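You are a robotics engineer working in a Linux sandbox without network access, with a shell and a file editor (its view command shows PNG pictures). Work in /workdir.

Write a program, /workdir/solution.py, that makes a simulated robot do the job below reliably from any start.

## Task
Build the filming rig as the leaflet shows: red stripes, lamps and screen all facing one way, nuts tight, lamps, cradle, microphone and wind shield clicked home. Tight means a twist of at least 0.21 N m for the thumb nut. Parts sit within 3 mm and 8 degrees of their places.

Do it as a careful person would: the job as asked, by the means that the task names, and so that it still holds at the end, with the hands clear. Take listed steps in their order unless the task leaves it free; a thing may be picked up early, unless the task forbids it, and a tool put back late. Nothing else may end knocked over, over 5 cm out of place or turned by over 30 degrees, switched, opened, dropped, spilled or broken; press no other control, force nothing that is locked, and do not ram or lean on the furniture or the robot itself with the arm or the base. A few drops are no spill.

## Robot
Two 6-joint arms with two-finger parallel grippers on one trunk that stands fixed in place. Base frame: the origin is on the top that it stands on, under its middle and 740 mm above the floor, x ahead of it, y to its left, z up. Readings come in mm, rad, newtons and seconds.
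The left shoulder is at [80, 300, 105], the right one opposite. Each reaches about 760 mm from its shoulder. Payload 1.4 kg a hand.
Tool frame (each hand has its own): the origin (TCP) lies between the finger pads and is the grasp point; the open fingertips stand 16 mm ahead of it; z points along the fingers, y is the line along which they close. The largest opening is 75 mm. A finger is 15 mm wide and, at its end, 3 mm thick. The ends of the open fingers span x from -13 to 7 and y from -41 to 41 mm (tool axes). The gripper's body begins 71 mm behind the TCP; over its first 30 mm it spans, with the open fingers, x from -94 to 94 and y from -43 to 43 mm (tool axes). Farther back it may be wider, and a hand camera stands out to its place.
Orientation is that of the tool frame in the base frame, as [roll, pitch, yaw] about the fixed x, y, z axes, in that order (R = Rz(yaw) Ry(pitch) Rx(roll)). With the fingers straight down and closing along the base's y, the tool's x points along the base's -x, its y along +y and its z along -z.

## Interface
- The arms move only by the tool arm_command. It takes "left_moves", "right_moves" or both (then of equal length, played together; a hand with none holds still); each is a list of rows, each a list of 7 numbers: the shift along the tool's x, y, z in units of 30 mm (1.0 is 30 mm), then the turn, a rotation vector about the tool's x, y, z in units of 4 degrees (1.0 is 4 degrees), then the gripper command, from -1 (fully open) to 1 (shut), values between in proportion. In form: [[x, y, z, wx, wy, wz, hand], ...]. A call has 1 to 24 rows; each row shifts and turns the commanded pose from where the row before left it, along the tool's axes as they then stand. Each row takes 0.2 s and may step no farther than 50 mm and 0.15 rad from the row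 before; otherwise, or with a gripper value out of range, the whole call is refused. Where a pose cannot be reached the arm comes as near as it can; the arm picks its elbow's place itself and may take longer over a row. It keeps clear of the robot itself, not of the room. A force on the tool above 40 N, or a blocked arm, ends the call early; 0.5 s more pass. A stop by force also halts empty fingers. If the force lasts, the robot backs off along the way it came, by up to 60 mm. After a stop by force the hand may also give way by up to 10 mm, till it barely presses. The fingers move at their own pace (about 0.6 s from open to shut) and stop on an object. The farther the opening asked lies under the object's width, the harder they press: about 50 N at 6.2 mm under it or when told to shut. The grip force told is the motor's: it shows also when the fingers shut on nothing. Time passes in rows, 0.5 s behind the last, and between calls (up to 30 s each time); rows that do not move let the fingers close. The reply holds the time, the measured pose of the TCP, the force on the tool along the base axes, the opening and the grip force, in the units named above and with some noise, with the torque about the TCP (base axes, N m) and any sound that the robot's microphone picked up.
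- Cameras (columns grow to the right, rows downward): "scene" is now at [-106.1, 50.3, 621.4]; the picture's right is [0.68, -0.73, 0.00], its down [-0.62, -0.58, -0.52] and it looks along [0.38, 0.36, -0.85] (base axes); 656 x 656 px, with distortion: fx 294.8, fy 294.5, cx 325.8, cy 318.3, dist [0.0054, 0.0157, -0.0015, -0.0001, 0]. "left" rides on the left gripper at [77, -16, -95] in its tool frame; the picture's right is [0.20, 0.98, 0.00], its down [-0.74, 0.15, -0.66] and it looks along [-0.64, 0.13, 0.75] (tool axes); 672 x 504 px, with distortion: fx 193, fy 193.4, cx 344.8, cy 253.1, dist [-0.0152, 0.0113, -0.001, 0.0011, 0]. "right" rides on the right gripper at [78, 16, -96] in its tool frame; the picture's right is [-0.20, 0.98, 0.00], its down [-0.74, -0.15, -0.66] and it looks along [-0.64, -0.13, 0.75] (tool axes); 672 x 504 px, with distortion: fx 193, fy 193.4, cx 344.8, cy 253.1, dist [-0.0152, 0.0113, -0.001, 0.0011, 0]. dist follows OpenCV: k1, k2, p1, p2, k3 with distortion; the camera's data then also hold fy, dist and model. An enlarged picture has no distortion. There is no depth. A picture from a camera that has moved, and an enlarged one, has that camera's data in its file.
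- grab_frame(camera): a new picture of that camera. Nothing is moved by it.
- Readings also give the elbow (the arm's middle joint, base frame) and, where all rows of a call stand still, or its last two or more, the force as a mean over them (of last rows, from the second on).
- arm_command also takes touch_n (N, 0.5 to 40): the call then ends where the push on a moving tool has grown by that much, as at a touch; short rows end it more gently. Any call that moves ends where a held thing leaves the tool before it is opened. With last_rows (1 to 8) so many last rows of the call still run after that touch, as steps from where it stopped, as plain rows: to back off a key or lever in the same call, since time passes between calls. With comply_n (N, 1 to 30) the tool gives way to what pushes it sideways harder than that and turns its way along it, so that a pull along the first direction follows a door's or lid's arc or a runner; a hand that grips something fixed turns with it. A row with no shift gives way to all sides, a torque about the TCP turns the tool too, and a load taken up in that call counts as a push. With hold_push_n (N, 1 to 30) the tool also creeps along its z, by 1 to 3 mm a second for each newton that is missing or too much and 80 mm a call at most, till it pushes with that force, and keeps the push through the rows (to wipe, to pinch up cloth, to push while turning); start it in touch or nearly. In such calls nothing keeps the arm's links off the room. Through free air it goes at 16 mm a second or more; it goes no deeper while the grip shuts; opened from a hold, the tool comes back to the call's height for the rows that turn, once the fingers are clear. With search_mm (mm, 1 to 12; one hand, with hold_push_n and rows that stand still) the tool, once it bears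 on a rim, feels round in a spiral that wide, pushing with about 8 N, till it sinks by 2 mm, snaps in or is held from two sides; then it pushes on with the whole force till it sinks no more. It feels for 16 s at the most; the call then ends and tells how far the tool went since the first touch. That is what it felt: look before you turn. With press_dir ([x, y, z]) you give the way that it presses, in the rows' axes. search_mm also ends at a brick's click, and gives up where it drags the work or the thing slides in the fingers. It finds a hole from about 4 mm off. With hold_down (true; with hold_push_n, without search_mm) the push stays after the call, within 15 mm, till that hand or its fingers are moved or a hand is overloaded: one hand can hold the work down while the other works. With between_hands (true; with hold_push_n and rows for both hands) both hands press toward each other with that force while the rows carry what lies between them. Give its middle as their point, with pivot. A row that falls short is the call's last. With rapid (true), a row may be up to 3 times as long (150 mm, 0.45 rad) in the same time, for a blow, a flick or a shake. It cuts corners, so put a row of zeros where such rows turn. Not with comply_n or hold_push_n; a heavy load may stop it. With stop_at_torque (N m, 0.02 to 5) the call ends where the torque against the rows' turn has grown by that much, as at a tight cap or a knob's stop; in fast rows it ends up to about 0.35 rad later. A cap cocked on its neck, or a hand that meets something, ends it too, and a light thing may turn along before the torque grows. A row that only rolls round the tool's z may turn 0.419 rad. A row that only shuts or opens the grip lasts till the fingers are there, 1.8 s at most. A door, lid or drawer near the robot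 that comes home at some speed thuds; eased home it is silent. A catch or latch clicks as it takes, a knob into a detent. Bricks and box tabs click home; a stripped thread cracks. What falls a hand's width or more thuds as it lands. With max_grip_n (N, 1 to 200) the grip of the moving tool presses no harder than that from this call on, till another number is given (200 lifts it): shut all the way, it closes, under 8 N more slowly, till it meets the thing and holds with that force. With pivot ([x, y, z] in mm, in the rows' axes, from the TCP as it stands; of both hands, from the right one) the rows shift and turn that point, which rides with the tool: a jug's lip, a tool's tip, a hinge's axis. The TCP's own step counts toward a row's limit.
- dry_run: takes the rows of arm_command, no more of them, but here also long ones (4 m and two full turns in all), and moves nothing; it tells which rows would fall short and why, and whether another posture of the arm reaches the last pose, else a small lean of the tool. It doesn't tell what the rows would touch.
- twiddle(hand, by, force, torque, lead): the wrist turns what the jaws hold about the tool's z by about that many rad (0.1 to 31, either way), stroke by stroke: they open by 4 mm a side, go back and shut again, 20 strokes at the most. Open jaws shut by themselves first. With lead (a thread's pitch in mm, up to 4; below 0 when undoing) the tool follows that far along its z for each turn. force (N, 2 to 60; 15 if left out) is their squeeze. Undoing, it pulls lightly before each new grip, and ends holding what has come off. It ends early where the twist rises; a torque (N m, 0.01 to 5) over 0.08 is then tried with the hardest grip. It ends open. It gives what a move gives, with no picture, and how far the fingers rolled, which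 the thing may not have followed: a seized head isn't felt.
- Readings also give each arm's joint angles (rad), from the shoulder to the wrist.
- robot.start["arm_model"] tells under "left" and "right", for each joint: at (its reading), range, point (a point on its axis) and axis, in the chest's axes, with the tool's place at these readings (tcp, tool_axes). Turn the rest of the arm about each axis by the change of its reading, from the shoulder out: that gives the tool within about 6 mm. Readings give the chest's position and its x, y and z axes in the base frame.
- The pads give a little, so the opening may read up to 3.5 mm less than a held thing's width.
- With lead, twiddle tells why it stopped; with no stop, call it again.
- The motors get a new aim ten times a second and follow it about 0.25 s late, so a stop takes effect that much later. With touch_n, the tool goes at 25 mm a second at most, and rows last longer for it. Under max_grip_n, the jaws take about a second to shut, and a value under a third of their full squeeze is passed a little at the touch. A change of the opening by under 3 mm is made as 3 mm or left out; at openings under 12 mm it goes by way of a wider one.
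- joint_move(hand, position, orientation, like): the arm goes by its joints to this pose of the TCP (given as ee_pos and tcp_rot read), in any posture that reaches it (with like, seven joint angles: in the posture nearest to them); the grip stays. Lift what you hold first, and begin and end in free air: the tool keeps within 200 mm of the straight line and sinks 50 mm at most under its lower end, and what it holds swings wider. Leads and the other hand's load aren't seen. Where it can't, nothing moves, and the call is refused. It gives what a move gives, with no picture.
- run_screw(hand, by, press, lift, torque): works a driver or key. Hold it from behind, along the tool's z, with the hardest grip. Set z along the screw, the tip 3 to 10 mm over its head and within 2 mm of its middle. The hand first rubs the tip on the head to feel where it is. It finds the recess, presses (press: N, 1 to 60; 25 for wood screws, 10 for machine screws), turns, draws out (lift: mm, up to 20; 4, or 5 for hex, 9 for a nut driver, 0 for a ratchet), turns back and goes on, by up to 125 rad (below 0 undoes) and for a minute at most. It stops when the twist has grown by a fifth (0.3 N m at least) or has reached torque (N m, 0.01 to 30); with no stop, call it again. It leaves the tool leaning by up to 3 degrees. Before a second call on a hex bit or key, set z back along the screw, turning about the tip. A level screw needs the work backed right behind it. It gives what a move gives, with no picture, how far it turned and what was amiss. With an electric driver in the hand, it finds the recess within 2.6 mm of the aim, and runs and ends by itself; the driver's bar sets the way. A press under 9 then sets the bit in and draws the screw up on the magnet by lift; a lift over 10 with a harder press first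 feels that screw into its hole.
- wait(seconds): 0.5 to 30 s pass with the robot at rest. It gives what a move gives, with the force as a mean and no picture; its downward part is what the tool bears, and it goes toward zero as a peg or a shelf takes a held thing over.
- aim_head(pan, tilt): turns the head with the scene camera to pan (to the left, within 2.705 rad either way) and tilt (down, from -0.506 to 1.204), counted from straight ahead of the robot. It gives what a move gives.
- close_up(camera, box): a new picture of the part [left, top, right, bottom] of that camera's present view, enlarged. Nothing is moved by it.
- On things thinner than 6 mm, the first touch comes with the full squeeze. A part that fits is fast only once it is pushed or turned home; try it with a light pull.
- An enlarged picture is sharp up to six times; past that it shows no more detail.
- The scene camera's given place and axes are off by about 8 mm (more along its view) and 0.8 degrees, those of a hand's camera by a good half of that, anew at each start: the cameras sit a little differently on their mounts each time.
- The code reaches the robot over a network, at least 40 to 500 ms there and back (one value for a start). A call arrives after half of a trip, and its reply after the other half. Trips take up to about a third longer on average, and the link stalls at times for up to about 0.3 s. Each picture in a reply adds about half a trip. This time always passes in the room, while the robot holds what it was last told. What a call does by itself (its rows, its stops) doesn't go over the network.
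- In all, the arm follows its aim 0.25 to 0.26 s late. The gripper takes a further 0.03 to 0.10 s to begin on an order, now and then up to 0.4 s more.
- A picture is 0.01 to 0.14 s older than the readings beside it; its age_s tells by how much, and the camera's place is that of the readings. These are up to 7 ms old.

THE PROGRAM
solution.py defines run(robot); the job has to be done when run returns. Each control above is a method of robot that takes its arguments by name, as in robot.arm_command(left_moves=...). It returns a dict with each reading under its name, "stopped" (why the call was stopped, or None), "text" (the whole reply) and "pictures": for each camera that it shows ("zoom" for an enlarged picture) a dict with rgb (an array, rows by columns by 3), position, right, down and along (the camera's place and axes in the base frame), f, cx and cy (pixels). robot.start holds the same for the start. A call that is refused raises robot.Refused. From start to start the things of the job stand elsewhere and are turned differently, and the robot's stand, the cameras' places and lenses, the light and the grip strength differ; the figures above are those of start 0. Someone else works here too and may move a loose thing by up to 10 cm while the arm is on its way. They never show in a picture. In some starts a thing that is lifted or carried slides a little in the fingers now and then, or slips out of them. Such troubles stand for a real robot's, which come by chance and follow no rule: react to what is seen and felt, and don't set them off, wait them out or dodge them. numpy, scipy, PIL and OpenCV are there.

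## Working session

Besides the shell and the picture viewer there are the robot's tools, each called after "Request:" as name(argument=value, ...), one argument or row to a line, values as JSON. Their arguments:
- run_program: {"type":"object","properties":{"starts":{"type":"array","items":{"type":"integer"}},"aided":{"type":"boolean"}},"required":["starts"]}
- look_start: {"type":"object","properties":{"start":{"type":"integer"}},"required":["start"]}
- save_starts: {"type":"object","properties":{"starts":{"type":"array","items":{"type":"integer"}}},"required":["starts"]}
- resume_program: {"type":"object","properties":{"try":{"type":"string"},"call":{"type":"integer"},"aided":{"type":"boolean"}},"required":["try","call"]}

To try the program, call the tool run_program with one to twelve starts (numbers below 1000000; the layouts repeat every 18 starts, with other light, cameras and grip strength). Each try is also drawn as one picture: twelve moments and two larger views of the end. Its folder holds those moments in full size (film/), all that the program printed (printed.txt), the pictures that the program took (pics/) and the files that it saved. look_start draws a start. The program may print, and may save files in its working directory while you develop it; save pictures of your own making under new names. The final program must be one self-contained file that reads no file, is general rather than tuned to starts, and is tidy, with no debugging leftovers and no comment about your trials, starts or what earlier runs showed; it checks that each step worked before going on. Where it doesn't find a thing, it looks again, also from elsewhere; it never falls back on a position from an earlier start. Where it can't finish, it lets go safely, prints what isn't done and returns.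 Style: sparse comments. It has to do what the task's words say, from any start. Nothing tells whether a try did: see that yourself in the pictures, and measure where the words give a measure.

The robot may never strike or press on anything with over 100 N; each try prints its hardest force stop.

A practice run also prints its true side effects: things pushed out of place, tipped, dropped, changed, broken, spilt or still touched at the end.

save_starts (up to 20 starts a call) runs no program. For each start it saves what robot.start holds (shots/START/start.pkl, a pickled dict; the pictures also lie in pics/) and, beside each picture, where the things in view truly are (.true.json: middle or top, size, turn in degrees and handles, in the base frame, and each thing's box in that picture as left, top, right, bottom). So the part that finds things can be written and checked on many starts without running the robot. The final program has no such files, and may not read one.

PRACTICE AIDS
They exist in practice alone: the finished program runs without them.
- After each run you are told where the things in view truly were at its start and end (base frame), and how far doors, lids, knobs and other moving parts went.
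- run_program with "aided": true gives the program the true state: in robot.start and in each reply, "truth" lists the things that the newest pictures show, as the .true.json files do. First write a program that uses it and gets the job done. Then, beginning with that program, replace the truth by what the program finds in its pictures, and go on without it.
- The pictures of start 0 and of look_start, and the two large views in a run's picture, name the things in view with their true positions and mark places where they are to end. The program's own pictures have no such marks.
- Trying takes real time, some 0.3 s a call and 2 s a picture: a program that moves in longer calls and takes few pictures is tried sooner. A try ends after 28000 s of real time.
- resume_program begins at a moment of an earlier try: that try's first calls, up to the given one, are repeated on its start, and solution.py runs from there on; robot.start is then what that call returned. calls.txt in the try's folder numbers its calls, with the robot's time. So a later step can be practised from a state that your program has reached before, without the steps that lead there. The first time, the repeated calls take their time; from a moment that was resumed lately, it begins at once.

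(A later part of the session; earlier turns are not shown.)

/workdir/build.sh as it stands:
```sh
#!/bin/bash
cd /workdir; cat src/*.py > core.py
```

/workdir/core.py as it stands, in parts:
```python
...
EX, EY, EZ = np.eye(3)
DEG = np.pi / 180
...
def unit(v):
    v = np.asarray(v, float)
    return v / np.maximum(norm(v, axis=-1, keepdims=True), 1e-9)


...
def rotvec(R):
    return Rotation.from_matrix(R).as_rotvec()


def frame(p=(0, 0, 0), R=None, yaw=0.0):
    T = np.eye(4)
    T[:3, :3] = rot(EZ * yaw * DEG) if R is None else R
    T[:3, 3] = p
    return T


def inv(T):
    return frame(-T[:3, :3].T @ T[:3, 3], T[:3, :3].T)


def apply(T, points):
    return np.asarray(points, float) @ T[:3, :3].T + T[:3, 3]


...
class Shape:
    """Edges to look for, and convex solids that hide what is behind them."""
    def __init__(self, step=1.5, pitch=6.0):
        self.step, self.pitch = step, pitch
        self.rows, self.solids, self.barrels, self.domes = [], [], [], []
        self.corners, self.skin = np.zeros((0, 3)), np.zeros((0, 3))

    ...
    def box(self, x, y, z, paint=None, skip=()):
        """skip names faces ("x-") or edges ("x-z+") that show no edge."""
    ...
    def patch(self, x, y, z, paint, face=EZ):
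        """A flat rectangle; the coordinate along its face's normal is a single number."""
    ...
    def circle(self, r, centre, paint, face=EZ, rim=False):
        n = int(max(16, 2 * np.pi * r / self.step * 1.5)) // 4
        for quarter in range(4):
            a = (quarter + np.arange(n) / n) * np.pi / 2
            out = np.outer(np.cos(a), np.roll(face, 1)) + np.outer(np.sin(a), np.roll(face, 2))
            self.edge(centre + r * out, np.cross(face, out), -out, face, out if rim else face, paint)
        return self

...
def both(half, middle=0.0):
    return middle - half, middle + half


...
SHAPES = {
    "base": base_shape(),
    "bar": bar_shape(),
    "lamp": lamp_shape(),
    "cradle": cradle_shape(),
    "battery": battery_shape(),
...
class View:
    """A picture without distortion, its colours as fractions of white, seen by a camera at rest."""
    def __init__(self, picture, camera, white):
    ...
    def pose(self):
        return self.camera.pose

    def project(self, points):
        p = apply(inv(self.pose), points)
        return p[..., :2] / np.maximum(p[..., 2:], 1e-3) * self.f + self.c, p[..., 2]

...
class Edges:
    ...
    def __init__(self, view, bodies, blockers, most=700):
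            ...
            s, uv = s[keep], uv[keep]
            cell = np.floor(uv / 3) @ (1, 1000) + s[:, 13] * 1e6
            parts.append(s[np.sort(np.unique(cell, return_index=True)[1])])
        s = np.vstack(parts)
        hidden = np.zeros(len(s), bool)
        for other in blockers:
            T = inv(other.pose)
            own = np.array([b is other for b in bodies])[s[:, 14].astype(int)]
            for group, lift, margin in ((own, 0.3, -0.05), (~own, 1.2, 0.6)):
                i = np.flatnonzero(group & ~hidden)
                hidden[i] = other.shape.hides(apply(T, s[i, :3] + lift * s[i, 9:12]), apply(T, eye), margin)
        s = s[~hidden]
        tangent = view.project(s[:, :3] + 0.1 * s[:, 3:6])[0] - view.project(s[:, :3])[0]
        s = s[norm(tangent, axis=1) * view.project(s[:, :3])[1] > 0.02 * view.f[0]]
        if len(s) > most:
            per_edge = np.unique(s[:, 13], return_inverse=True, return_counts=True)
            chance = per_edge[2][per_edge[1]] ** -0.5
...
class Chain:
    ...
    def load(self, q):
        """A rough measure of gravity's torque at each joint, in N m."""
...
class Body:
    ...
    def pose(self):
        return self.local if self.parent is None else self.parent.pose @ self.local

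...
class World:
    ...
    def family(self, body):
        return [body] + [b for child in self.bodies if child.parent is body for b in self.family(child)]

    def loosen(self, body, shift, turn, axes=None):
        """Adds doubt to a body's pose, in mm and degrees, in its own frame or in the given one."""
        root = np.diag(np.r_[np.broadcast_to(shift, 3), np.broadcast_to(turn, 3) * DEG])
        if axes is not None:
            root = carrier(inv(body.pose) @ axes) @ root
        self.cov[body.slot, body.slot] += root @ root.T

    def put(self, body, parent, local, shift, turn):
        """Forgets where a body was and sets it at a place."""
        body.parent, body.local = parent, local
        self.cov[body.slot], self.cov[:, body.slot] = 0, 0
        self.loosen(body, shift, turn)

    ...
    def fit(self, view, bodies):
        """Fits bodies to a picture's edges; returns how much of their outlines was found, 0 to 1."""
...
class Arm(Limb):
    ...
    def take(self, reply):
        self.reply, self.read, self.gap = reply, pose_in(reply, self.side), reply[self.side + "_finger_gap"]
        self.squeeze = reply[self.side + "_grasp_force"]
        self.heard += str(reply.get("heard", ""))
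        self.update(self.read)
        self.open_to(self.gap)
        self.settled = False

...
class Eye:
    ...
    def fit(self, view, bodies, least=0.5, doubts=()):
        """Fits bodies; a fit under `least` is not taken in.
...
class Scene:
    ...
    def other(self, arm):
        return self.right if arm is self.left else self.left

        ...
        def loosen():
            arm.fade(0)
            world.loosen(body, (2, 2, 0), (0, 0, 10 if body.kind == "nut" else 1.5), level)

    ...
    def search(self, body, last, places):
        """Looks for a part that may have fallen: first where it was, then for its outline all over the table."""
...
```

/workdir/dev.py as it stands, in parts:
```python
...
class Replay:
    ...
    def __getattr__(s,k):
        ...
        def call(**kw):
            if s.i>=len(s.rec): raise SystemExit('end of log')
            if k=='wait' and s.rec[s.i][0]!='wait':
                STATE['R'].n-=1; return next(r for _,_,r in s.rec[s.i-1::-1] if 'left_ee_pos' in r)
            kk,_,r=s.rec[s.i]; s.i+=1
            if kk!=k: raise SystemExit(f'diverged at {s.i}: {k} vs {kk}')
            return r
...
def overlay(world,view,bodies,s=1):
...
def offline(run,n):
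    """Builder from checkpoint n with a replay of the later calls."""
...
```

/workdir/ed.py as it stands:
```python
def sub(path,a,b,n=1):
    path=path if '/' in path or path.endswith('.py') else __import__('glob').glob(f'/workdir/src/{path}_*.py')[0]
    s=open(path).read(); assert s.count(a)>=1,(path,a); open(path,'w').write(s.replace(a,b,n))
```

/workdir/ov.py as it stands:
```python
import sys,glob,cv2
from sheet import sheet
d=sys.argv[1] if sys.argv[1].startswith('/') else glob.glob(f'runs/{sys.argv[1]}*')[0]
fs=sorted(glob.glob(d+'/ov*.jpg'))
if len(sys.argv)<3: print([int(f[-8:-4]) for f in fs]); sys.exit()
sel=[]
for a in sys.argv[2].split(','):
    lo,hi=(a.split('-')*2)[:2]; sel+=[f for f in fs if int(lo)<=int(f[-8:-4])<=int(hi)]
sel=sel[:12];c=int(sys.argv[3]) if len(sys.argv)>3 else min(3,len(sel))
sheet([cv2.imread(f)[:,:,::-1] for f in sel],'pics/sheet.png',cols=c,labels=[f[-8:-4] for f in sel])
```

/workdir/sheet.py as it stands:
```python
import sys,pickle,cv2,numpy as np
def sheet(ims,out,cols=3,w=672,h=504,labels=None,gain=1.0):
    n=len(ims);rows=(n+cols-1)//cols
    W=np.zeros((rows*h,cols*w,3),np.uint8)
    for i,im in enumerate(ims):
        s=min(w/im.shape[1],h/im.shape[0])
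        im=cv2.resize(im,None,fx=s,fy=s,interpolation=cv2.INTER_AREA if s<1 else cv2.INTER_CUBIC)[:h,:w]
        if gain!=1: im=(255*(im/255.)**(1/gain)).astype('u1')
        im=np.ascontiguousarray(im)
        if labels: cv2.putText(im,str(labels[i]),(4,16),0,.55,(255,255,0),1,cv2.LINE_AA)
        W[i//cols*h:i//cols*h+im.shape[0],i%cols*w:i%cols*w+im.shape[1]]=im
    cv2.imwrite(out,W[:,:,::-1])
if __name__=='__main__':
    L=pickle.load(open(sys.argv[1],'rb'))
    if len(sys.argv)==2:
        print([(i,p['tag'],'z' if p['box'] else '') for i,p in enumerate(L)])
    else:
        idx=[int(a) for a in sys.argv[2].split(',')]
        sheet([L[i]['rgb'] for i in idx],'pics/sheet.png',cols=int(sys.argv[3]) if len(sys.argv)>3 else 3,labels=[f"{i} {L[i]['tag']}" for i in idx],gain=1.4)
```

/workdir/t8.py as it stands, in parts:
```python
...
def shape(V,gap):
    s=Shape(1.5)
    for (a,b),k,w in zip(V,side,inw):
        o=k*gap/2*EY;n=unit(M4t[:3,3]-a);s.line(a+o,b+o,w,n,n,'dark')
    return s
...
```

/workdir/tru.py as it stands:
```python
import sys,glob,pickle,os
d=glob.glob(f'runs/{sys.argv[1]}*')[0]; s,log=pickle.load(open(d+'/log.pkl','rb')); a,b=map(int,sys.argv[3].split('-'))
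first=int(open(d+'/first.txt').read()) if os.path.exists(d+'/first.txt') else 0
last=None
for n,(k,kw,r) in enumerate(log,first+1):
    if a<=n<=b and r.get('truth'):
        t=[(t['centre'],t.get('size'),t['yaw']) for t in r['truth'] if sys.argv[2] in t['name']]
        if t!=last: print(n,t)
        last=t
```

```bash
cd /workdir; cat > sp.py <<'EOF'
import sys,glob,re
ORDER='rem mic shield tube tube bar nut nut cradle lamp lamp batt batt filt filt phone'.split()
for d in sorted(glob.glob(f'runs/{sys.argv[1]}*')):
    k=-1; L=[l for l in open(d+'/dev.txt') if l.startswith('==') or 'OFF' in l]; out=[]; cur=None
    off=lambda l:[float(v) for v in re.search(r'OFF \[(.*?)\]',l).group(1).split()]
    for i,l in enumerate(L):
        if l.startswith('=='):
            if m:=re.search(r't=\d+ (\d+) ',l): k=int(m.group(1))+1
            elif 'survey' in l: k=0
        elif 'set_in/lower/follow' in l:
            if 'set_in/lower/follow' not in L[i-1]: out.append(f"{ORDER[k]}:{off(L[i-1])[2]:.0f}")
            out[-1]+=f">{off(l)[2]:.0f}"+('X' if i+1<len(L) and 'line_up' in L[i+1] else '')
    print(d[5:],' '.join(out))
EOF
python3 sp.py 027; awk '/== .* 14 filter done/{f=1} f' runs/027_start17/dev.txt | cut -c1-170 | tail -62
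```

```text
027_start15 bar:11>12>7 phone:8>8>8>9X phone:4>3
027_start17 tube:95>89 nut:14>8 phone:21>22>23>25X phone:5>3
027_start18 tube:94>88 tube:94>91 tube:12>7 bar:14>14>12>6 nut:16>16>16>17X filt:44>37 phone:15>15>13>12
027_start19 tube:94>94>89
027_start21 tube:94>88
027_start23 
   [1071] fit base+15 0.73 moved [0.1 0.9 2.6] 0.3deg 0.6s
   [1071] fit phone+0 0.87 moved [ 6.7 12.   3. ] 3.1deg 0.1s
  [1073] t1843 set_in/approach/travel at [196. 228. 283.] F [-1. -4. -3.] gap 8.2 50.0 OFF [ 4.2 -7.9 84.5] [-2.2 -1.1 -0.8]
   [1075] fit base+15 0.71 moved [-0.7  1.4  1. ] 0.4deg 0.8s
   [1075] fit phone+0 0.85 moved [-0.3 -0.5 -0.5] 0.6deg 0.1s
  [1077] t1849 set_in/approach/travel at [194. 233. 241.] F [1. 3. 1.] gap 8.2 50.4 OFF [ 0.8 -1.7 42.8] [-1.5 -0.  -0.3]
   [1079] fit base+15 0.81 moved [2.4 0.1 1. ] 0.2deg 0.4s
   [1079] fit phone+0 0.92 moved [-0.1 -0.  -0.1] 0.2deg 0.0s
  [1080] t1853 line_up/move/follow at [194. 234. 236.] F [ 0.  2. -1.] gap 8.2 49.9 OFF [-0.7  0.2 38.9] [-0.3  0.4  0.1]
   [1082] fit base+15 0.82 moved [ 0.  -0.2  0.4] 0.1deg 0.5s
   [1082] fit phone+0 0.94 moved [-0.1  0.1 -0.1] 0.1deg 0.0s
   [1083] fit base+15 0.74 moved [18.8  1.5 -2. ] 0.6deg 0.8s
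   [1083] fit phone+0 0.50 moved [-0.  0. -0.] 0.0deg 1.2s
  [1084] t1858 line_up/move/follow at [193. 233. 233.] F [1. 4. 0.] gap 8.2 49.4 OFF [-0.6 -0.2 36.9] [ 0. -0. -0.]
   [1086] fit base+15 0.84 moved [-0.5 -0.1  0.1] 0.0deg 0.4s
   [1086] fit phone+0 0.92 moved [-0.1 -0.1 -0.3] 0.3deg 0.0s
   [1087] fit base+15 0.74 moved [ 0.1  0.1 -0.2] 0.0deg 0.2s
   [1087] fit phone+0 0.58 moved [ 1.4  1.8 -3.9] 5.5deg 1.1s
  [1088] t1864 line_up/move/follow at [194. 226. 229.] F [ 0.  2. -1.] gap 8.2 49.7 OFF [ 0.3  0.  34.8] [-0.4 -0.1 -0.2]
  [1090] t1866 line_up/move/follow at [194. 225. 229.] F [ 0.  2. -1.] gap 8.2 49.9 OFF [-0.1 -0.1 35.8] [ 0.   0.1 -0. ]
  [1092] t1869 lower/move/follow at [196. 226. 220.] F [ 0.  1. -1.] gap 8.2 49.7 OFF [ 1.6  1.2 27.1] [ 0.4 -0.  -0.2]
  [1093] t1871 lower/move/follow at [196. 226. 214.] F [ 0.  2. -2.] gap 8.2 49.4 OFF [ 1.8  1.5 21.4] [ 0.7 -0.1 -0.2]
  [1094] t1875 set_in/lower/follow at [197. 226. 214.] F [-0. -2. -3.] gap 8.2 50.3 OFF [ 2.7  1.8 21.5] [ 1.2 -0.2 -0.1]
  [1095] t1879 set_in/lower/follow at [196. 225. 215.] F [0. 2. 1.] gap 8.2 50.3 OFF [ 1.9  0.3 22.7] [ 0.8 -0.2 -0.2]
  [1096] t1884 set_in/lower/follow at [195. 224. 218.] F [-0. -1. -1.] gap 8.2 49.4 OFF [ 0.2 -0.6 25.4] [1.  0.  0.2]
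  [1097] t1885 line_up/move/follow at [195. 224. 240.] F [-1. -2. -3.] gap 8.2 49.7 OFF [ 1.1 -0.7 47.5] [0.8 0.1 0. ]
   [1099] fit base+15 0.81 moved [-1.2  0.4  0.2] 0.1deg 0.5s
   [1099] fit phone+0 0.93 moved [ 0.2 -5.1 -2.9] 0.8deg 0.1s
   [1100] fit base+15 0.76 moved [ 0.1  0.  -0. ] 0.0deg 0.2s
   [1100] fit phone+0 0.60 moved [0.1 4.5 2.6] 1.3deg 1.2s
  [1101] t1890 line_up/move/follow at [193. 226. 235.] F [-1. -3. -4.] gap 8.2 50.3 OFF [-0.7 -0.2 40.6] [ 0.3 -0.2  0.2]
   [1103] fit base+15 0.81 moved [ 0.2 -0.2  0.2] 0.0deg 0.4s
   [1103] fit phone+0 0.94 moved [-0.4 -2.  -0.7] 0.6deg 0.1s
   [1104] fit base+15 0.75 moved [-0. -0.  0.] 0.0deg 0.2s
   [1104] fit phone+0 0.58 moved [-0.3  2.5  0.8] 0.9deg 1.1s
  [1105] t1896 line_up/move/follow at [192. 227. 230.] F [-0. -2. -3.] gap 8.2 49.8 OFF [-1.8  0.1 34.8] [-0.   0.1  0.2]
  [1107] t1898 line_up/move/follow at [192. 227. 231.] F [-1. -1. -2.] gap 8.2 49.9 OFF [-1.5  0.2 35.2] [0.1 0.1 0.2]
  [1109] t1900 line_up/move/follow at [193. 228. 232.] F [-1. -6. -4.] gap 8.2 50.1 OFF [ 0.2  0.8 36.4] [-0.3 -0.1 -0.1]
  [1111] t1902 line_up/move/follow at [194. 228. 232.] F [0. 2. 1.] gap 8.2 49.8 OFF [ 0.6  0.5 35.6] [-0.3  0.  -0.1]
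  [1113] t1906 lower/move/follow at [195. 227. 217.] F [1. 5. 2.] gap 8.2 49.6 OFF [ 2.2 -0.3 21. ] [-0.1 -0.1 -0.3]
  [1114] t1908 lower/move/follow at [195. 228. 207.] F [ 1.  2. -1.] gap 8.2 49.8 OFF [ 2.   2.3 12.3] [ 0.8 -0.4 -0.1]
  [1115] t1909 lower/move/follow at [194. 229. 200.] F [0. 1. 0.] gap 8.2 50.0 OFF [1.6 2.4 5.4] [ 0.9 -0.4 -0. ]
  [1116] t1914 set_in/lower/follow at [194. 229. 197.] F [1. 1. 0.] gap 8.2 50.2 OFF [1.5 2.6 2.8] [ 1.1 -0.5 -0.2]
  [1117] t1915 set_in/move/follow at [194. 228. 195.] F [1. 4. 2.] gap 8.2 49.8 OFF [1.  1.7 0.3] [ 0.6 -0.  -0.2]
  [1118] t1916 set_in/move/follow at [195. 229. 198.] F [-0.  3. -0.] gap 8.2 50.2 OFF [2.5 2.5 3.5] [ 1.1 -0.3 -0.1]
  [1119] t1917 set_in/let_go/grip at [195. 229. 198.] F [-1.  1. -1.] gap 18.2 0.0
  [1120] t1919 rise/move/follow at [194. 229. 231.] F [-0. -2. -0.] gap 18.2 0.0
   [1122] fit base+16 0.84 moved [-0.2 -1.1 -0.5] 0.3deg 0.3s
   [1123] fit base+16 0.80 moved [-0.  -0.   0.2] 0.0deg 0.4s
   [1123] agreement phone 0.96
   [1123] agreement phone 0.96
== [1123] t=1921 15 phone done
  [1125] t1925 run/park/travel at [195. 228. 253.] F [-0. -2. -1.] gap 18.2 0.0
  [1127] t1934 run/park/travel at [ 410. -299.  150.] F [-0.  0.  0.] gap 18.2 0.0
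  [1130] t1941 run/park/travel at [409. 302. 151.] F [-1.  0. -0.] gap 20.3 0.0
errors [ 0.    0.54 -0.23  0.96 -1.22 -1.89] [ 0.    0.05  0.08  0.51  1.18 -0.  ] [ 0.   -0.   -1.27 -0.06 -1.04  0.  ] [ 72.59 -17.39 -91.11]
errors [ 0.47  0.85 -0.25  6.46  1.3  -2.58] [ 0.    0.01  0.05  0.51  0.19 -0.  ] [17.92 -0.7  -5.73 -0.25 -1.    0.  ] [ 77.4   16.23 -97.92]
   base (array([0., 0., 0.]), 0.0)
   lamp tray (array([ -33.9, -321.1,    0. ]), 13.8)
   phone tray (array([-57.3, 337.8,  -0. ]), -9.7)
finished
calls 1131 pics 215 real 3666
```

```bash
cd /workdir; python3 ov.py 027_start17 1082-1087 2
```

```text
(no output)
```

View /workdir/pics/sheet.png

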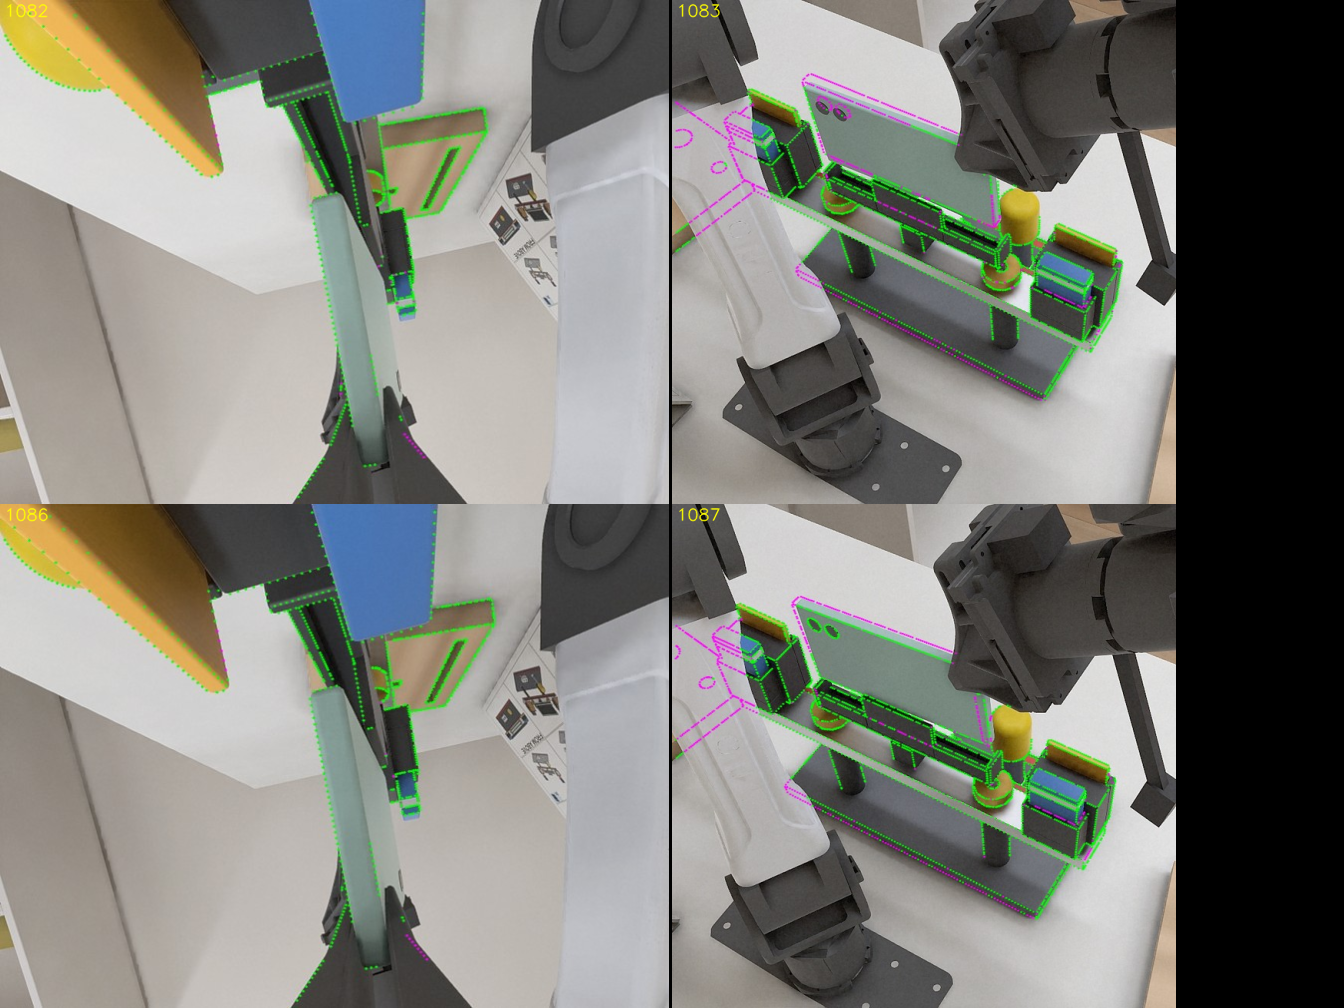

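```bash
cd /workdir; python3 tru.py 027_start17 smartphone 1076-1123; python3 tru.py 027_start17 cradle 1076-1123; ls runs/027_start17/ck* | tail -3; cat ph.py
```

```text
1076 [([203.0, 293.0, 249.0], [147.0, 9.0, 71.0], 90.0)]
1077 [([199.0, 299.0, 207.0], [147.0, 9.0, 71.0], 90.0)]
1080 [([200.0, 300.0, 204.0], [147.0, 9.0, 71.0], 91.0)]
1084 [([200.0, 299.0, 202.0], [147.0, 9.0, 71.0], 91.0)]
1088 [([198.0, 295.0, 204.0], [147.0, 9.0, 71.0], 92.0)]
1089 [([199.0, 294.0, 204.0], [147.0, 9.0, 71.0], 92.0)]
1090 [([199.0, 294.0, 205.0], [147.0, 9.0, 71.0], 92.0)]
1092 [([201.0, 295.0, 196.0], [147.0, 9.0, 71.0], 92.0)]
1093 [([201.0, 295.0, 191.0], [147.0, 9.0, 71.0], 92.0)]
1095 [([201.0, 294.0, 192.0], [147.0, 9.0, 71.0], 92.0)]
1096 [([201.0, 292.0, 195.0], [147.0, 9.0, 71.0], 92.0)]
1097 [([201.0, 292.0, 217.0], [147.0, 9.0, 71.0], 92.0)]
1098 [([201.0, 293.0, 217.0], [147.0, 9.0, 71.0], 92.0)]
1101 [([198.0, 295.0, 211.0], [147.0, 9.0, 71.0], 92.0)]
1105 [([198.0, 295.0, 205.0], [147.0, 9.0, 71.0], 91.0)]
1109 [([199.0, 296.0, 207.0], [147.0, 9.0, 71.0], 91.0)]
1111 [([199.0, 296.0, 205.0], [147.0, 9.0, 71.0], 91.0)]
1113 [([200.0, 295.0, 190.0], [147.0, 9.0, 71.0], 91.0)]
1114 [([201.0, 297.0, 182.0], [147.0, 9.0, 71.0], 91.0)]
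1115 [([200.0, 298.0, 175.0], [147.0, 9.0, 71.0], 91.0)]
1116 [([200.0, 298.0, 172.0], [147.0, 9.0, 71.0], 91.0)]
1119 [([201.0, 298.0, 170.0], [147.0, 9.0, 71.0], 91.0)]
1076 [([200.0, 299.0, 131.0], [156.0, 20.0, 74.0], 90.0)]
runs/027_start17/ck0980.pkl
runs/027_start17/ck1021.pkl
runs/027_start17/ck1123.pkl
"""Offline: estimate of a held part against the truth. ph.py kind step run..."""
import sys;sys.path.insert(0,'/workdir')
from dev import *
import re,glob
NAMES={'remote':'shutter remote','microphone':'stick microphone','shield':'wind shield','tube':'spacer tube','bar':'cross bar','nut':'thumb nut','cradle':'phone cradle','lamp':'video lamp','battery':'battery pack','filter':'warm filter','phone':'smartphone'}
if __name__!="__main__": sys.argv=sys.argv[:]; RUNS=[]
else: RUNS=sys.argv[2:]
so=sys.stdout; step=RUNS and int(sys.argv[1]); V='-v' in sys.argv
for run in [a for a in RUNS if a!='-v']:
    t=open(f'runs/{run}/dev.txt').read(); marks=[int(x) for x in re.findall(r'== \[(\d+)\]',t)]
    lo,hi=marks[step],marks[step+1]
    B,R=offline(run,lo); seat=list(B.steps())[step]; b=seat.body
    sys.stdout=open('/tmp/ph.txt','w'); STATE['seat']=seat
    grips=[n for n in map(int,re.findall(r'\[(\d+)\] t\d+ \w+/seize/grip',t)) if lo<n<hi]
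    end=max(n for n in map(int,re.findall(r'\[(\d+)\] t\d+ set_in/let_go/grip',t)) if lo<n<hi)
    Y=[x for x in R.start['truth'] if x['name']=='rig base'][0]['centre'][1]; out=[]
    for n in range(lo+1,end):
        feed(B,R,n); k,kw,r=R._r.rec[n-1]
        if n in grips:
            a=B.right if 'right_moves' in kw else B.left; part=PARTS[b.kind]
            g=min(variants(part)[0]+[g.turned(u) for g in part.any_grasps() for u in part.turns],key=lambda g:norm(between(b.pose@g.pose,a.pose)*[1,1,1,100,100,100]))
            B.take_hold(a,b,g); out.append('GRIP')
        if k in('grab_frame','close_up') and B.holder(b):
            m=apply(inv(B.base.pose),b.middle)+(240,Y,0); ts=[x for x in r['truth'] if x['name']==NAMES[b.kind]]
            if ts:
                x=min(ts,key=lambda x:norm(m-x['centre'])); out.append(f"{n}:{b.share:.2f}{np.round(m-x['centre']).astype(int)}".replace('  ',' ').replace('[ ','['))
    flush(); sys.stdout=so; print(run,' '.join(out))
```

```bash
cd /workdir; cat > /tmp/h1.py <<'EOF'
import pickle,cv2,numpy as np,sys
sys.path.insert(0,'/workdir')
from sheet import sheet
ims=[]
for run in('027_start17','027_start15','027_start18'):
    s,log=pickle.load(open(f'/workdir/runs/{run}/log.pkl','rb'))
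    c=[(n,r['pictures']['zoom']) for n,(k,kw,r) in enumerate(log,1) if kw.get('camera')=='scene']
    print(run,[n for n,_ in c],c[0][1]['rgb'].shape,c[0][1]['f'])
    im=c[1][1]['rgb']; ims.append(im); cv2.imwrite(f'/tmp/{run}.png',im[:,:,::-1])
im=np.hstack([cv2.resize(i[80:400,140:500],None,fx=1.6,fy=1.6,interpolation=cv2.INTER_CUBIC) for i in ims])
cv2.imwrite('/workdir/pics/sheet.png',im[:,:,::-1])
EOF
python3 /tmp/h1.py
```

```text
027_start17 [1083, 1087, 1100, 1104] (656, 656, 3) 1071.0
027_start15 [997, 1001, 1016, 1020] (656, 656, 3) 1119.8
027_start18 [1166, 1170] (656, 656, 3) 1139.2
```

View /workdir/pics/sheet.png

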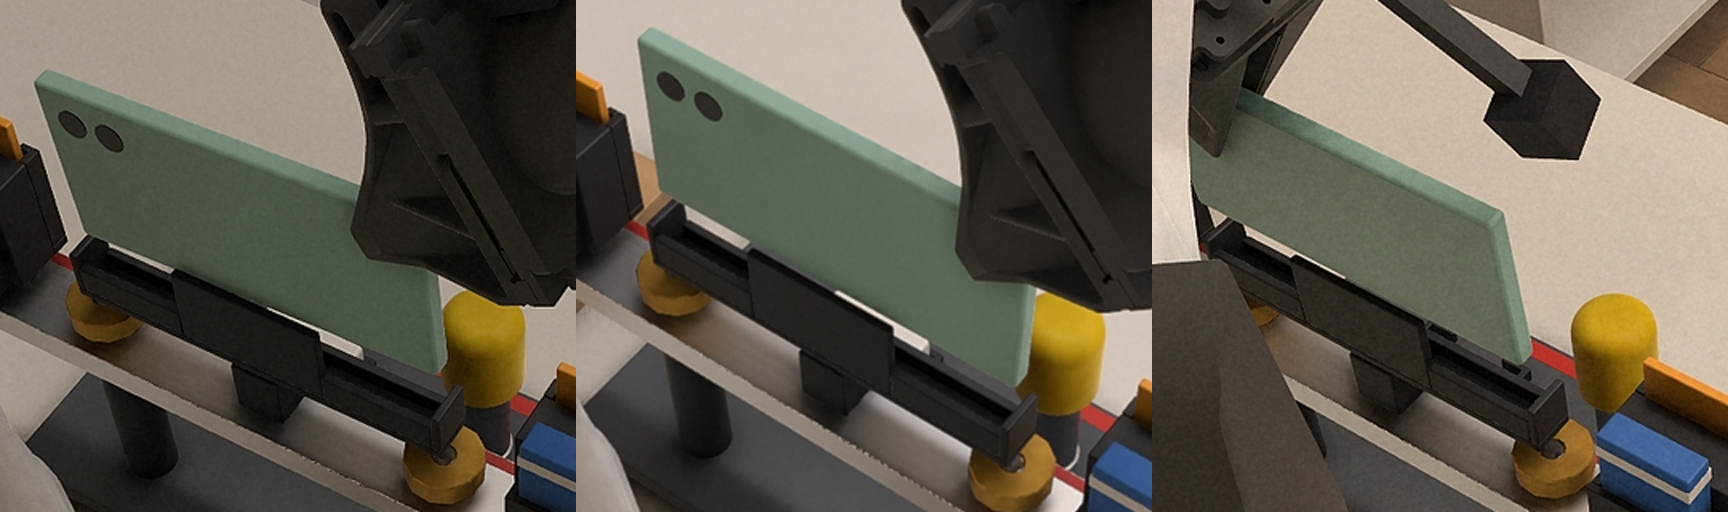

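```bash
cd /workdir; cat > /tmp/h2.py <<'EOF'
import sys;sys.path.insert(0,'/workdir')
from dev import *
from sheet import sheet
import re
so=sys.stdout; ims=[]
bare=Shape().box(both(4.2), both(73.3), (0, 70.6), "mint")
for run in('027_start17','027_start15'):
    t=open(f'runs/{run}/dev.txt').read(); marks=[int(x) for x in re.findall(r'== \[(\d+)\]',t)]
    sys.stdout=open('/tmp/ph.txt','w')
    B,R=offline(run,marks[16]); log=R._r.rec; w=B.world
    for n,(k,kw,r) in enumerate(log,1):
        if kw.get('camera')!='scene': continue
        v=View(r['pictures']['zoom'],B.head.camera,B.head.white); v.n=n
        ph=B.phone; tr=[x for x in r['truth'] if x['name']=='smartphone'][0]; Y=[x for x in R.start['truth'] if x['name']=='rig base'][0]['centre'][1]
        w.put(ph,None,B.base.pose@frame(np.array(tr['centre'])-(240,Y,35.3),yaw=tr['yaw']-90),0,0); w.loosen(ph,(0.5,3,3),(4,2,1),frame(ph.middle))
        for a in B.arms: a.take(next(x for _,_,x in log[n-1::-1] if 'left_ee_pos' in x))
        w.loosen(B.head.camera,1,.1); s0=B.head.fit(v,[b for b in w.family(B.base)],0.4)
        ph.shape=bare; s=B.head.fit(v,[ph],0.3)
        T=inv(B.base.pose)@ph.pose
        # lenses
        ph.shape=SHAPES['phone']; out=[]
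        P=inv(ph.pose)@v.pose; ys,zs=np.meshgrid(np.arange(28,70,.25),np.arange(45,68,.25)); pts=np.dstack([0*ys-4.2,ys,zs])
        uv=v.project(apply(ph.pose,pts))[0].astype('f4'); g=cv2.remap(v.rgb[...,1].astype('f4'),uv,None,1)
        m=g<(g.min()+np.median(g))/2
        for sel in (ys>50,ys<50): mm=m&sel; out.append((ys[mm].mean().round(1),zs[mm].mean().round(1),(np.sqrt(mm.sum()/np.pi)/4).round(1)))
        print(run,n,round(s0,2),round(s,2),(apply(T,ph.shape.middle)+(240,Y,0)-tr['centre']).round(1),(rotvec(T[:3,:3])/DEG).round(1),np.array(out).ravel(),file=so)
        if len(ims)<1 or n==1001: ims.append(cv2.resize(overlay(w,v,[ph,B.cradle],2)[140:800,240:1000],None,fx=1,fy=1))
cv2.imwrite('pics/sheet.png',np.hstack(ims)[:,:,::-1])
EOF
python3 /tmp/h2.py
```

```text
027_start17 1083 0.74 0.62 [0.4 0.1 0.5] [-3.3  0.6  0.8] [60.5 56.8  5.9 45.8 56.8  5.2]
027_start17 1087 0.74 0.63 [ 0.5 -0.4  0.4] [-2.9  0.4  0.6] [60.4 56.8  5.8 45.8 56.8  5.2]
027_start17 1100 0.76 0.64 [ 0.4  0.  -0.2] [ 3.6 -0.3  1.3] [60.4 57.   5.8 45.4 57.3  5.4]
027_start17 1104 0.75 0.64 [ 0.4  0.3 -0.9] [ 2.6 -0.8  1.3] [60.3 57.6  5.8 45.2 57.7  5.5]
027_start15 997 0.7 0.62 [ 0.6 -0.2  1.2] [-1.3 -0.1  0.4] [60.4 56.5  5.9 45.8 56.6  5.2]
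027_start15 1001 0.7 0.65 [ 0.9 -0.1  0.3] [1.7 0.3 1.1] [60.4 56.5  5.8 45.6 56.5  5.3]
027_start15 1016 0.72 0.67 [ 0.9 -0.   0.7] [ 3.1 -0.1  1.2] [60.4 56.5  5.8 45.7 56.5  5.3]
027_start15 1020 0.71 0.69 [0.5 0.8 0. ] [1.9 0.1 0.8] [60.4 56.6  5.9 45.7 56.6  5.2]
```

View /workdir/pics/sheet.png

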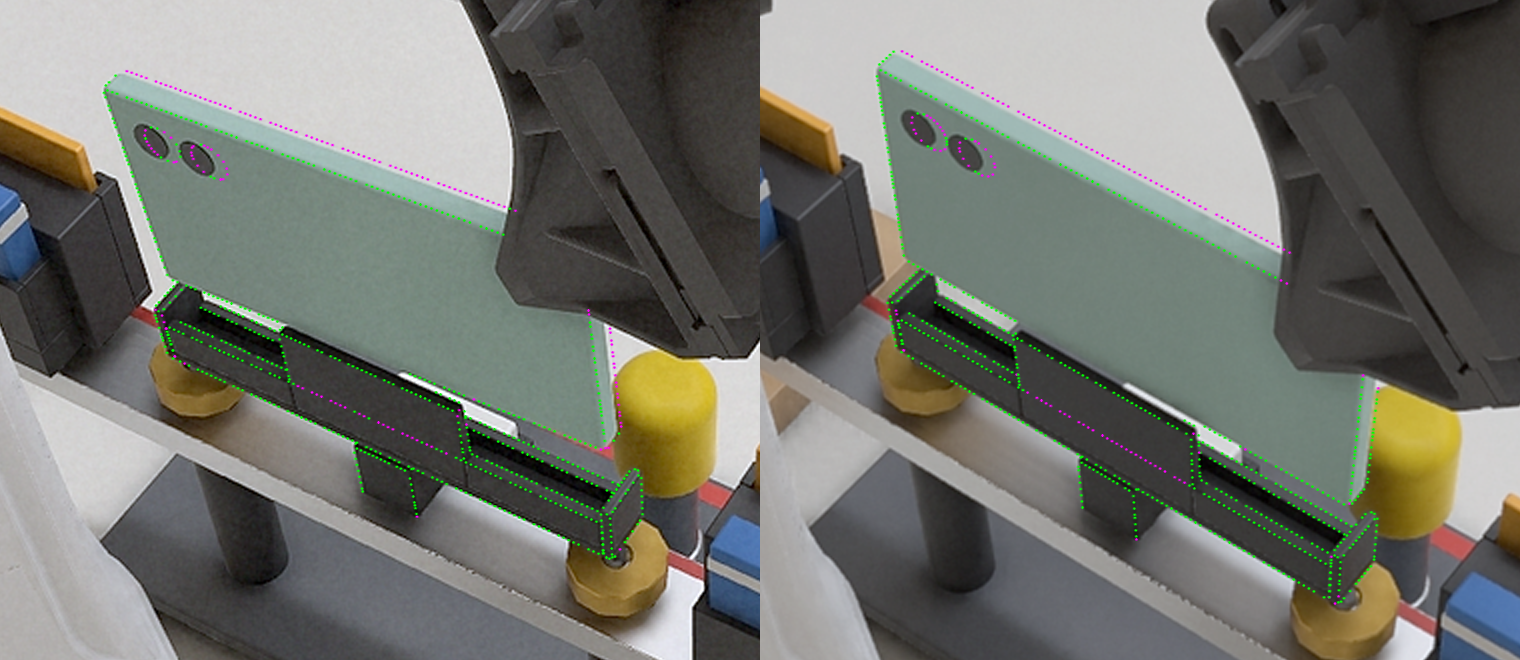

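```bash
cd /workdir; cat > /tmp/e2.py <<'EOF'
import sys; sys.path.insert(0,'/workdir')
from ed import sub
sub('20','''    def __init__(self, step=1.5, pitch=6.0):
        self.step, self.pitch = step, pitch
''','''    def __init__(self, step=1.5, pitch=6.0, bevel=0.0):
        self.step, self.pitch, self.bevel = step, pitch, bevel
''')
sub('20','''        out = [np.c_[t[:, :6], inward, unit(t[:, 9:12] + t[:, 12:15]), t[:, 15:]][shown]]
''','''        corner, across = t[:, 9:12] + t[:, 12:15], unit(np.cross(t[:, 3:6], ray))
        crest = np.where((first * second < 0)[:, None], across * np.sign((across * corner).sum(1))[:, None], unit(corner))
        t[:, :3] += self.bevel * (crest - corner) * ~flat[:, None]
        out = [np.c_[t[:, :6], inward, unit(corner), t[:, 15:]][shown]]
''')
sub('25','''    s = Shape().box(both(4.2), both(73.3), (0, 70.6), "mint").patch(4.2, both(71), (1.8, 68.8), "glass", EX)
    return s.circle(5.7, (-4.2, 57.7, 57.2), "dark", -EX).circle(5.7, (-4.2, 42.3, 57.2), "dark", -EX)
''','''    s = Shape(bevel=1.5).box(both(4.4), both(73.5), (0, 71), "mint").patch(4.4, both(71), (2, 69), "glass", EX)
    return s.circle(5.8, (-4.4, 60.4, 57.3), "dark", -EX).circle(5.8, (-4.4, 45.4, 57.3), "dark", -EX)
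''')
EOF
python3 /tmp/e2.py; ./build.sh; grep -n "def hides" -A3 core.py | head -2
cat > /tmp/h3.py <<'EOF'
import sys;sys.path.insert(0,'/workdir')
from dev import *
import re
so=sys.stdout; ims=[]
for bevel,hx in ((1.5,4.5),(2.2,4.5),(1.5,4.25),(1.0,4.25)):
  bare=Shape(bevel=bevel).box(both(hx), both(73.5), (0, 71), "mint"); res=[]
  for run in('027_start17','027_start15'):
    t=open(f'runs/{run}/dev.txt').read(); marks=[int(x) for x in re.findall(r'== \[(\d+)\]',t)]
    sys.stdout=open('/tmp/ph.txt','w')
    B,R=offline(run,marks[16]); log=R._r.rec; w=B.world
    for n,(k,kw,r) in enumerate(log,1):
        if kw.get('camera')!='scene': continue
        v=View(r['pictures']['zoom'],B.head.camera,B.head.white); v.n=n
        ph=B.phone; tr=[x for x in r['truth'] if x['name']=='smartphone'][0]; Y=[x for x in R.start['truth'] if x['name']=='rig base'][0]['centre'][1]
        w.put(ph,None,B.base.pose@frame(np.array(tr['centre'])-(240,Y,35.5),yaw=tr['yaw']-90),0,0); w.loosen(ph,(0.5,3,3),(4,2,1),frame(ph.middle))
        for a in B.arms: a.take(next(x for _,_,x in log[n-1::-1] if 'left_ee_pos' in x))
        w.loosen(B.head.camera,1,.1); s0=B.head.fit(v,[b for b in w.family(B.base)],0.4)
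        ph.shape=bare; s=B.head.fit(v,[ph],0.3)
        T=inv(B.base.pose)@ph.pose
        out=[]
        ys,zs=np.meshgrid(np.arange(28,70,.25),np.arange(45,68,.25)); pts=np.dstack([0*ys-hx,ys,zs])
        uv=v.project(apply(ph.pose,pts))[0].astype('f4'); g=cv2.remap(v.rgb[...,1].astype('f4'),uv,None,1)
        m=g<(g.min()+np.median(g))/2
        for sel in (ys>53,ys<53): mm=m&sel; out.append((ys[mm].mean(),zs[mm].mean(),(np.sqrt(mm.sum()/np.pi)/4)))
        res.append(np.r_[s,apply(T,ph.shape.middle)+(240,Y,0)-tr['centre'],np.ravel(out)])
  print(bevel,hx,np.mean(res,0),file=so)
EOF
python3 /tmp/h3.py
```

```text
223:    def hides(self, points, eye, margin):
224-        """Which points lie behind this shape's solids, grown by the margin; all in its own frame."""
1.5 4.5 [ 0.88  0.01  0.32  0.27 59.77 58.57  5.62 44.71 58.58  5.63]
2.2 4.5 [  nan -0.   -0.    0.   59.86 59.38  5.56 44.88 59.14  5.58]
1.5 4.25 [ 0.87 -0.01  0.56  0.14 59.98 58.06  5.6  44.9  58.09  5.62]
1.0 4.25 [ 0.89  0.05  0.3   0.59 60.42 57.54  5.62 45.3  57.55  5.62]
```

```bash
cd /workdir; python3 - <<'EOF'
from ed import sub
sub('30','((own, 0.3, -0.05), (~own, 1.2, 0.6))','((own, 0.3 + other.shape.bevel / 2, -0.05), (~own, 1.2, 0.6))')
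EOF
./build.sh; sed -i 's/((1.5,4.5),(2.2,4.5),(1.5,4.25),(1.0,4.25))/((1.5,4.5),(2.2,4.5),(1.5,4.25),(2,4.25),(1.0,4.25))/' /tmp/h3.py; python3 /tmp/h3.py
```

```text
1.5 4.5 [ 0.68  0.33 -0.03  0.49 60.62 57.62  5.57 45.61 57.6   5.57]
2.2 4.5 [ 0.74 -0.07 -0.26  0.79 60.4  57.68  5.55 45.45 57.69  5.56]
1.5 4.25 [ 0.77  0.23  0.08  0.24 60.69 57.54  5.57 45.69 57.55  5.58]
2 4.25 [ 0.82 -0.07 -0.22  0.71 60.57 57.52  5.55 45.64 57.48  5.55]
1.0 4.25 [ 0.7   0.43  0.27 -0.02 60.83 57.5   5.6  45.74 57.53  5.6 ]
```

```bash
cd /workdir; sed -i 's/((1.5,4.5),(2.2,4.5),(1.5,4.25),(2,4.25),(1.0,4.25))/((1.5,4.0),(2,4.0),(2.6,4.25),(1.0,4.0),(1.5,3.75))/' /tmp/h3.py; python3 /tmp/h3.py
```

```text
1.5 4.0 [ 0.86  0.1  -0.01  0.36 60.82 57.36  5.55 45.85 57.31  5.56]
2 4.0 [ 0.87 -0.21 -0.28  0.82 60.69 57.35  5.54 45.77 57.28  5.54]
2.6 4.25 [ 0.85 -0.44 -0.55  1.26 60.42 57.51  5.52 45.56 57.44  5.53]
1.0 4.0 [ 0.82  0.42  0.29 -0.11 60.94 57.39  5.59 45.9  57.36  5.6 ]
1.5 3.75 [ 0.88 -0.06 -0.05  0.46 60.93 57.18  5.55 45.98 57.1   5.55]
```

```bash
cd /workdir; python3 - <<'EOF'
from ed import sub
sub('25','''    s = Shape(bevel=1.5).box(both(4.4), both(73.5), (0, 71), "mint").patch(4.4, both(71), (2, 69), "glass", EX)
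    return s.circle(5.8, (-4.4, 60.4, 57.3), "dark", -EX).circle(5.8, (-4.4, 45.4, 57.3), "dark", -EX)
''','''    s = Shape(bevel=1.5).box(both(4.1), both(73.5), (0, 71), "mint").patch(4.4, both(71), (2, 69), "glass", EX)
    return s.circle(5.6, (-4.2, 60.8, 57.3), "dark", -EX).circle(5.6, (-4.2, 45.8, 57.3), "dark", -EX)
''')
sub('25','''    s = Shape(bevel=1.5).box(both(4.1), both(73.5), (0, 71), "mint").patch(4.4, both(71), (2, 69), "glass", EX)
''','''    s = Shape(bevel=1.5).box(both(4.1), both(73.5), (0, 71), "mint").patch(4.2, both(71), (2, 69), "glass", EX)
''')
s=open('ph.py').read()
s=s.replace("lo,hi=marks[step],marks[step+1]","lo=[int(x) for x in re.findall(r'== \\[(\\d+)\\] t=\\d+ '+(f'{step-1} ' if step else 'survey'),t)][0]; hi=[int(x) for x in re.findall(r'== \\[(\\d+)\\] t=\\d+ '+f'{step} ',t)][0]")
open('ph.py','w').write(s)
EOF
./build.sh; export OMP_NUM_THREADS=1; (python3 ph.py 15 027_start15 027_start17 027_start18 027_start19 > /tmp/a.txt 2>&1 &  python3 ph.py 15 025_start7 025_start9 025_start10 025_start14 025_start13 > /tmp/b.txt 2>&1; wait); cat /tmp/a.txt /tmp/b.txt
```

```text
027_start15 GRIP 954:0.95[0 1 1] 960:0.77[0 1 1] 964:0.91[0 0 1] 967:0.83[0 0 1] 970:0.91[0 0 1] 973:0.80[0 0 1] GRIP 985:0.88[0 0 1] 989:0.85[0 -1 1] 993:0.78[0 -2 3] 996:0.85[1 -2 4] 997:0.83[0 0 1] 1000:0.81[0 0 1] 1001:0.85[0 0 1] 1015:0.83[0 0 1] 1016:0.86[0 -1 1] 1019:0.81[-1 0 1] 1020:0.88[-1 0 1]
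027_start17 GRIP 1040:0.86[0 -1 2] 1045:0.92[-3 -2 4] 1049:0.80[-2 -3 0] 1052:0.94[-3 -3 0] 1055:0.95[-1 0 1] 1058:0.77[0 0 -1] GRIP 1071:0.81[1 0 -1] 1075:0.72[-1 -2 -4] 1079:0.87[0 -1 -2] 1082:0.93[0 0 0] 1083:0.84[-1 0 1] 1086:0.79[0 0 0] 1087:0.87[0 0 1] 1099:0.81[0 -1 1] 1100:0.85[0 -1 1] 1103:0.77[0 -1 1] 1104:0.85[0 -1 0]
027_start18 GRIP 1157:0.86[0 -1 2] 1162:0.85[0 -1 3] 1165:0.87[0 0 3] 1166:0.68[-1 0 1] 1169:0.88[1 -1 3] 1170:0.62[0 0 1]
027_start19 GRIP 1105:0.73[0 -3 3] 1110:0.71[0 -4 2] 1113:0.67[1 -4 3] 1114:0.73[0 0 1] 1117:0.67[0 0 1] 1118:0.74[0 0 0]
025_start7 GRIP 797:0.95[0 0 5] 803:0.86[-3 -1 5] 806:0.86[1 1 1] 808:0.96[1 1 1] 810:0.95[1 1 1] 812:0.87[2 1 0] GRIP 820:0.78[1 1 0] 823:0.86[0 5 3] 826:0.78[-1 4 4] 828:0.84[0 1 3] 830:0.91[0 1 2]
025_start9 GRIP 735:0.87[0 0 2] 739:0.92[-2 0 5] 742:0.73[-3 -5 2] 744:0.93[-3 -4 2] 746:0.95[-1 -1 3] 748:0.72[-5 -8 4] GRIP 756:0.73[-3 -1 6] 759:0.78[0 -2 9] 762:0.83[1 -2 8] 764:0.91[2 -1 11] 766:0.94[1 0 11] 776:0.92[1 1 10] 778:0.93[1 0 10] 787:0.94[1 0 11] 789:0.93[0 1 11] 798:0.90[1 0 9] 800:0.91[1 0 10] 811:0.82[0 -1 11] 813:0.92[0 -1 10] 815:0.84[1 0 10] 824:0.92[1 0 9] 826:0.89[0 0 9] 835:0.89[0 0 10] 837:0.90[1 0 10]
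025_start10 GRIP 881:0.89[0 -2 4] 886:0.85[-2 -1 5] 889:0.89[1 1 1] 891:0.86[1 1 1] 893:0.93[0 0 2] 895:0.77[0 0 1] GRIP 903:0.87[2 3 0] 906:0.78[-1 0 2] 909:0.77[-2 -1 1] 911:0.83[-1 0 0] 913:0.81[-1 0 1] 924:0.84[0 0 1] 926:0.85[-1 0 2]
025_start14 GRIP 765:0.91[0 -1 4] 770:0.84[-3 -2 5] 773:0.84[1 0 0] 775:0.83[0 0 0] 777:0.88[-2 -3 1] 779:0.76[2 0 1] GRIP 786:0.73[2 1 0] 789:0.78[0 0 2] 792:0.74[0 0 2] 794:0.73[0 0 2] 796:0.72[-1 1 1]
025_start13 GRIP 847:0.88[3 0 3] 851:0.89[1 0 4] 853:0.86[2 0 4] 855:0.86[1 0 5]
```

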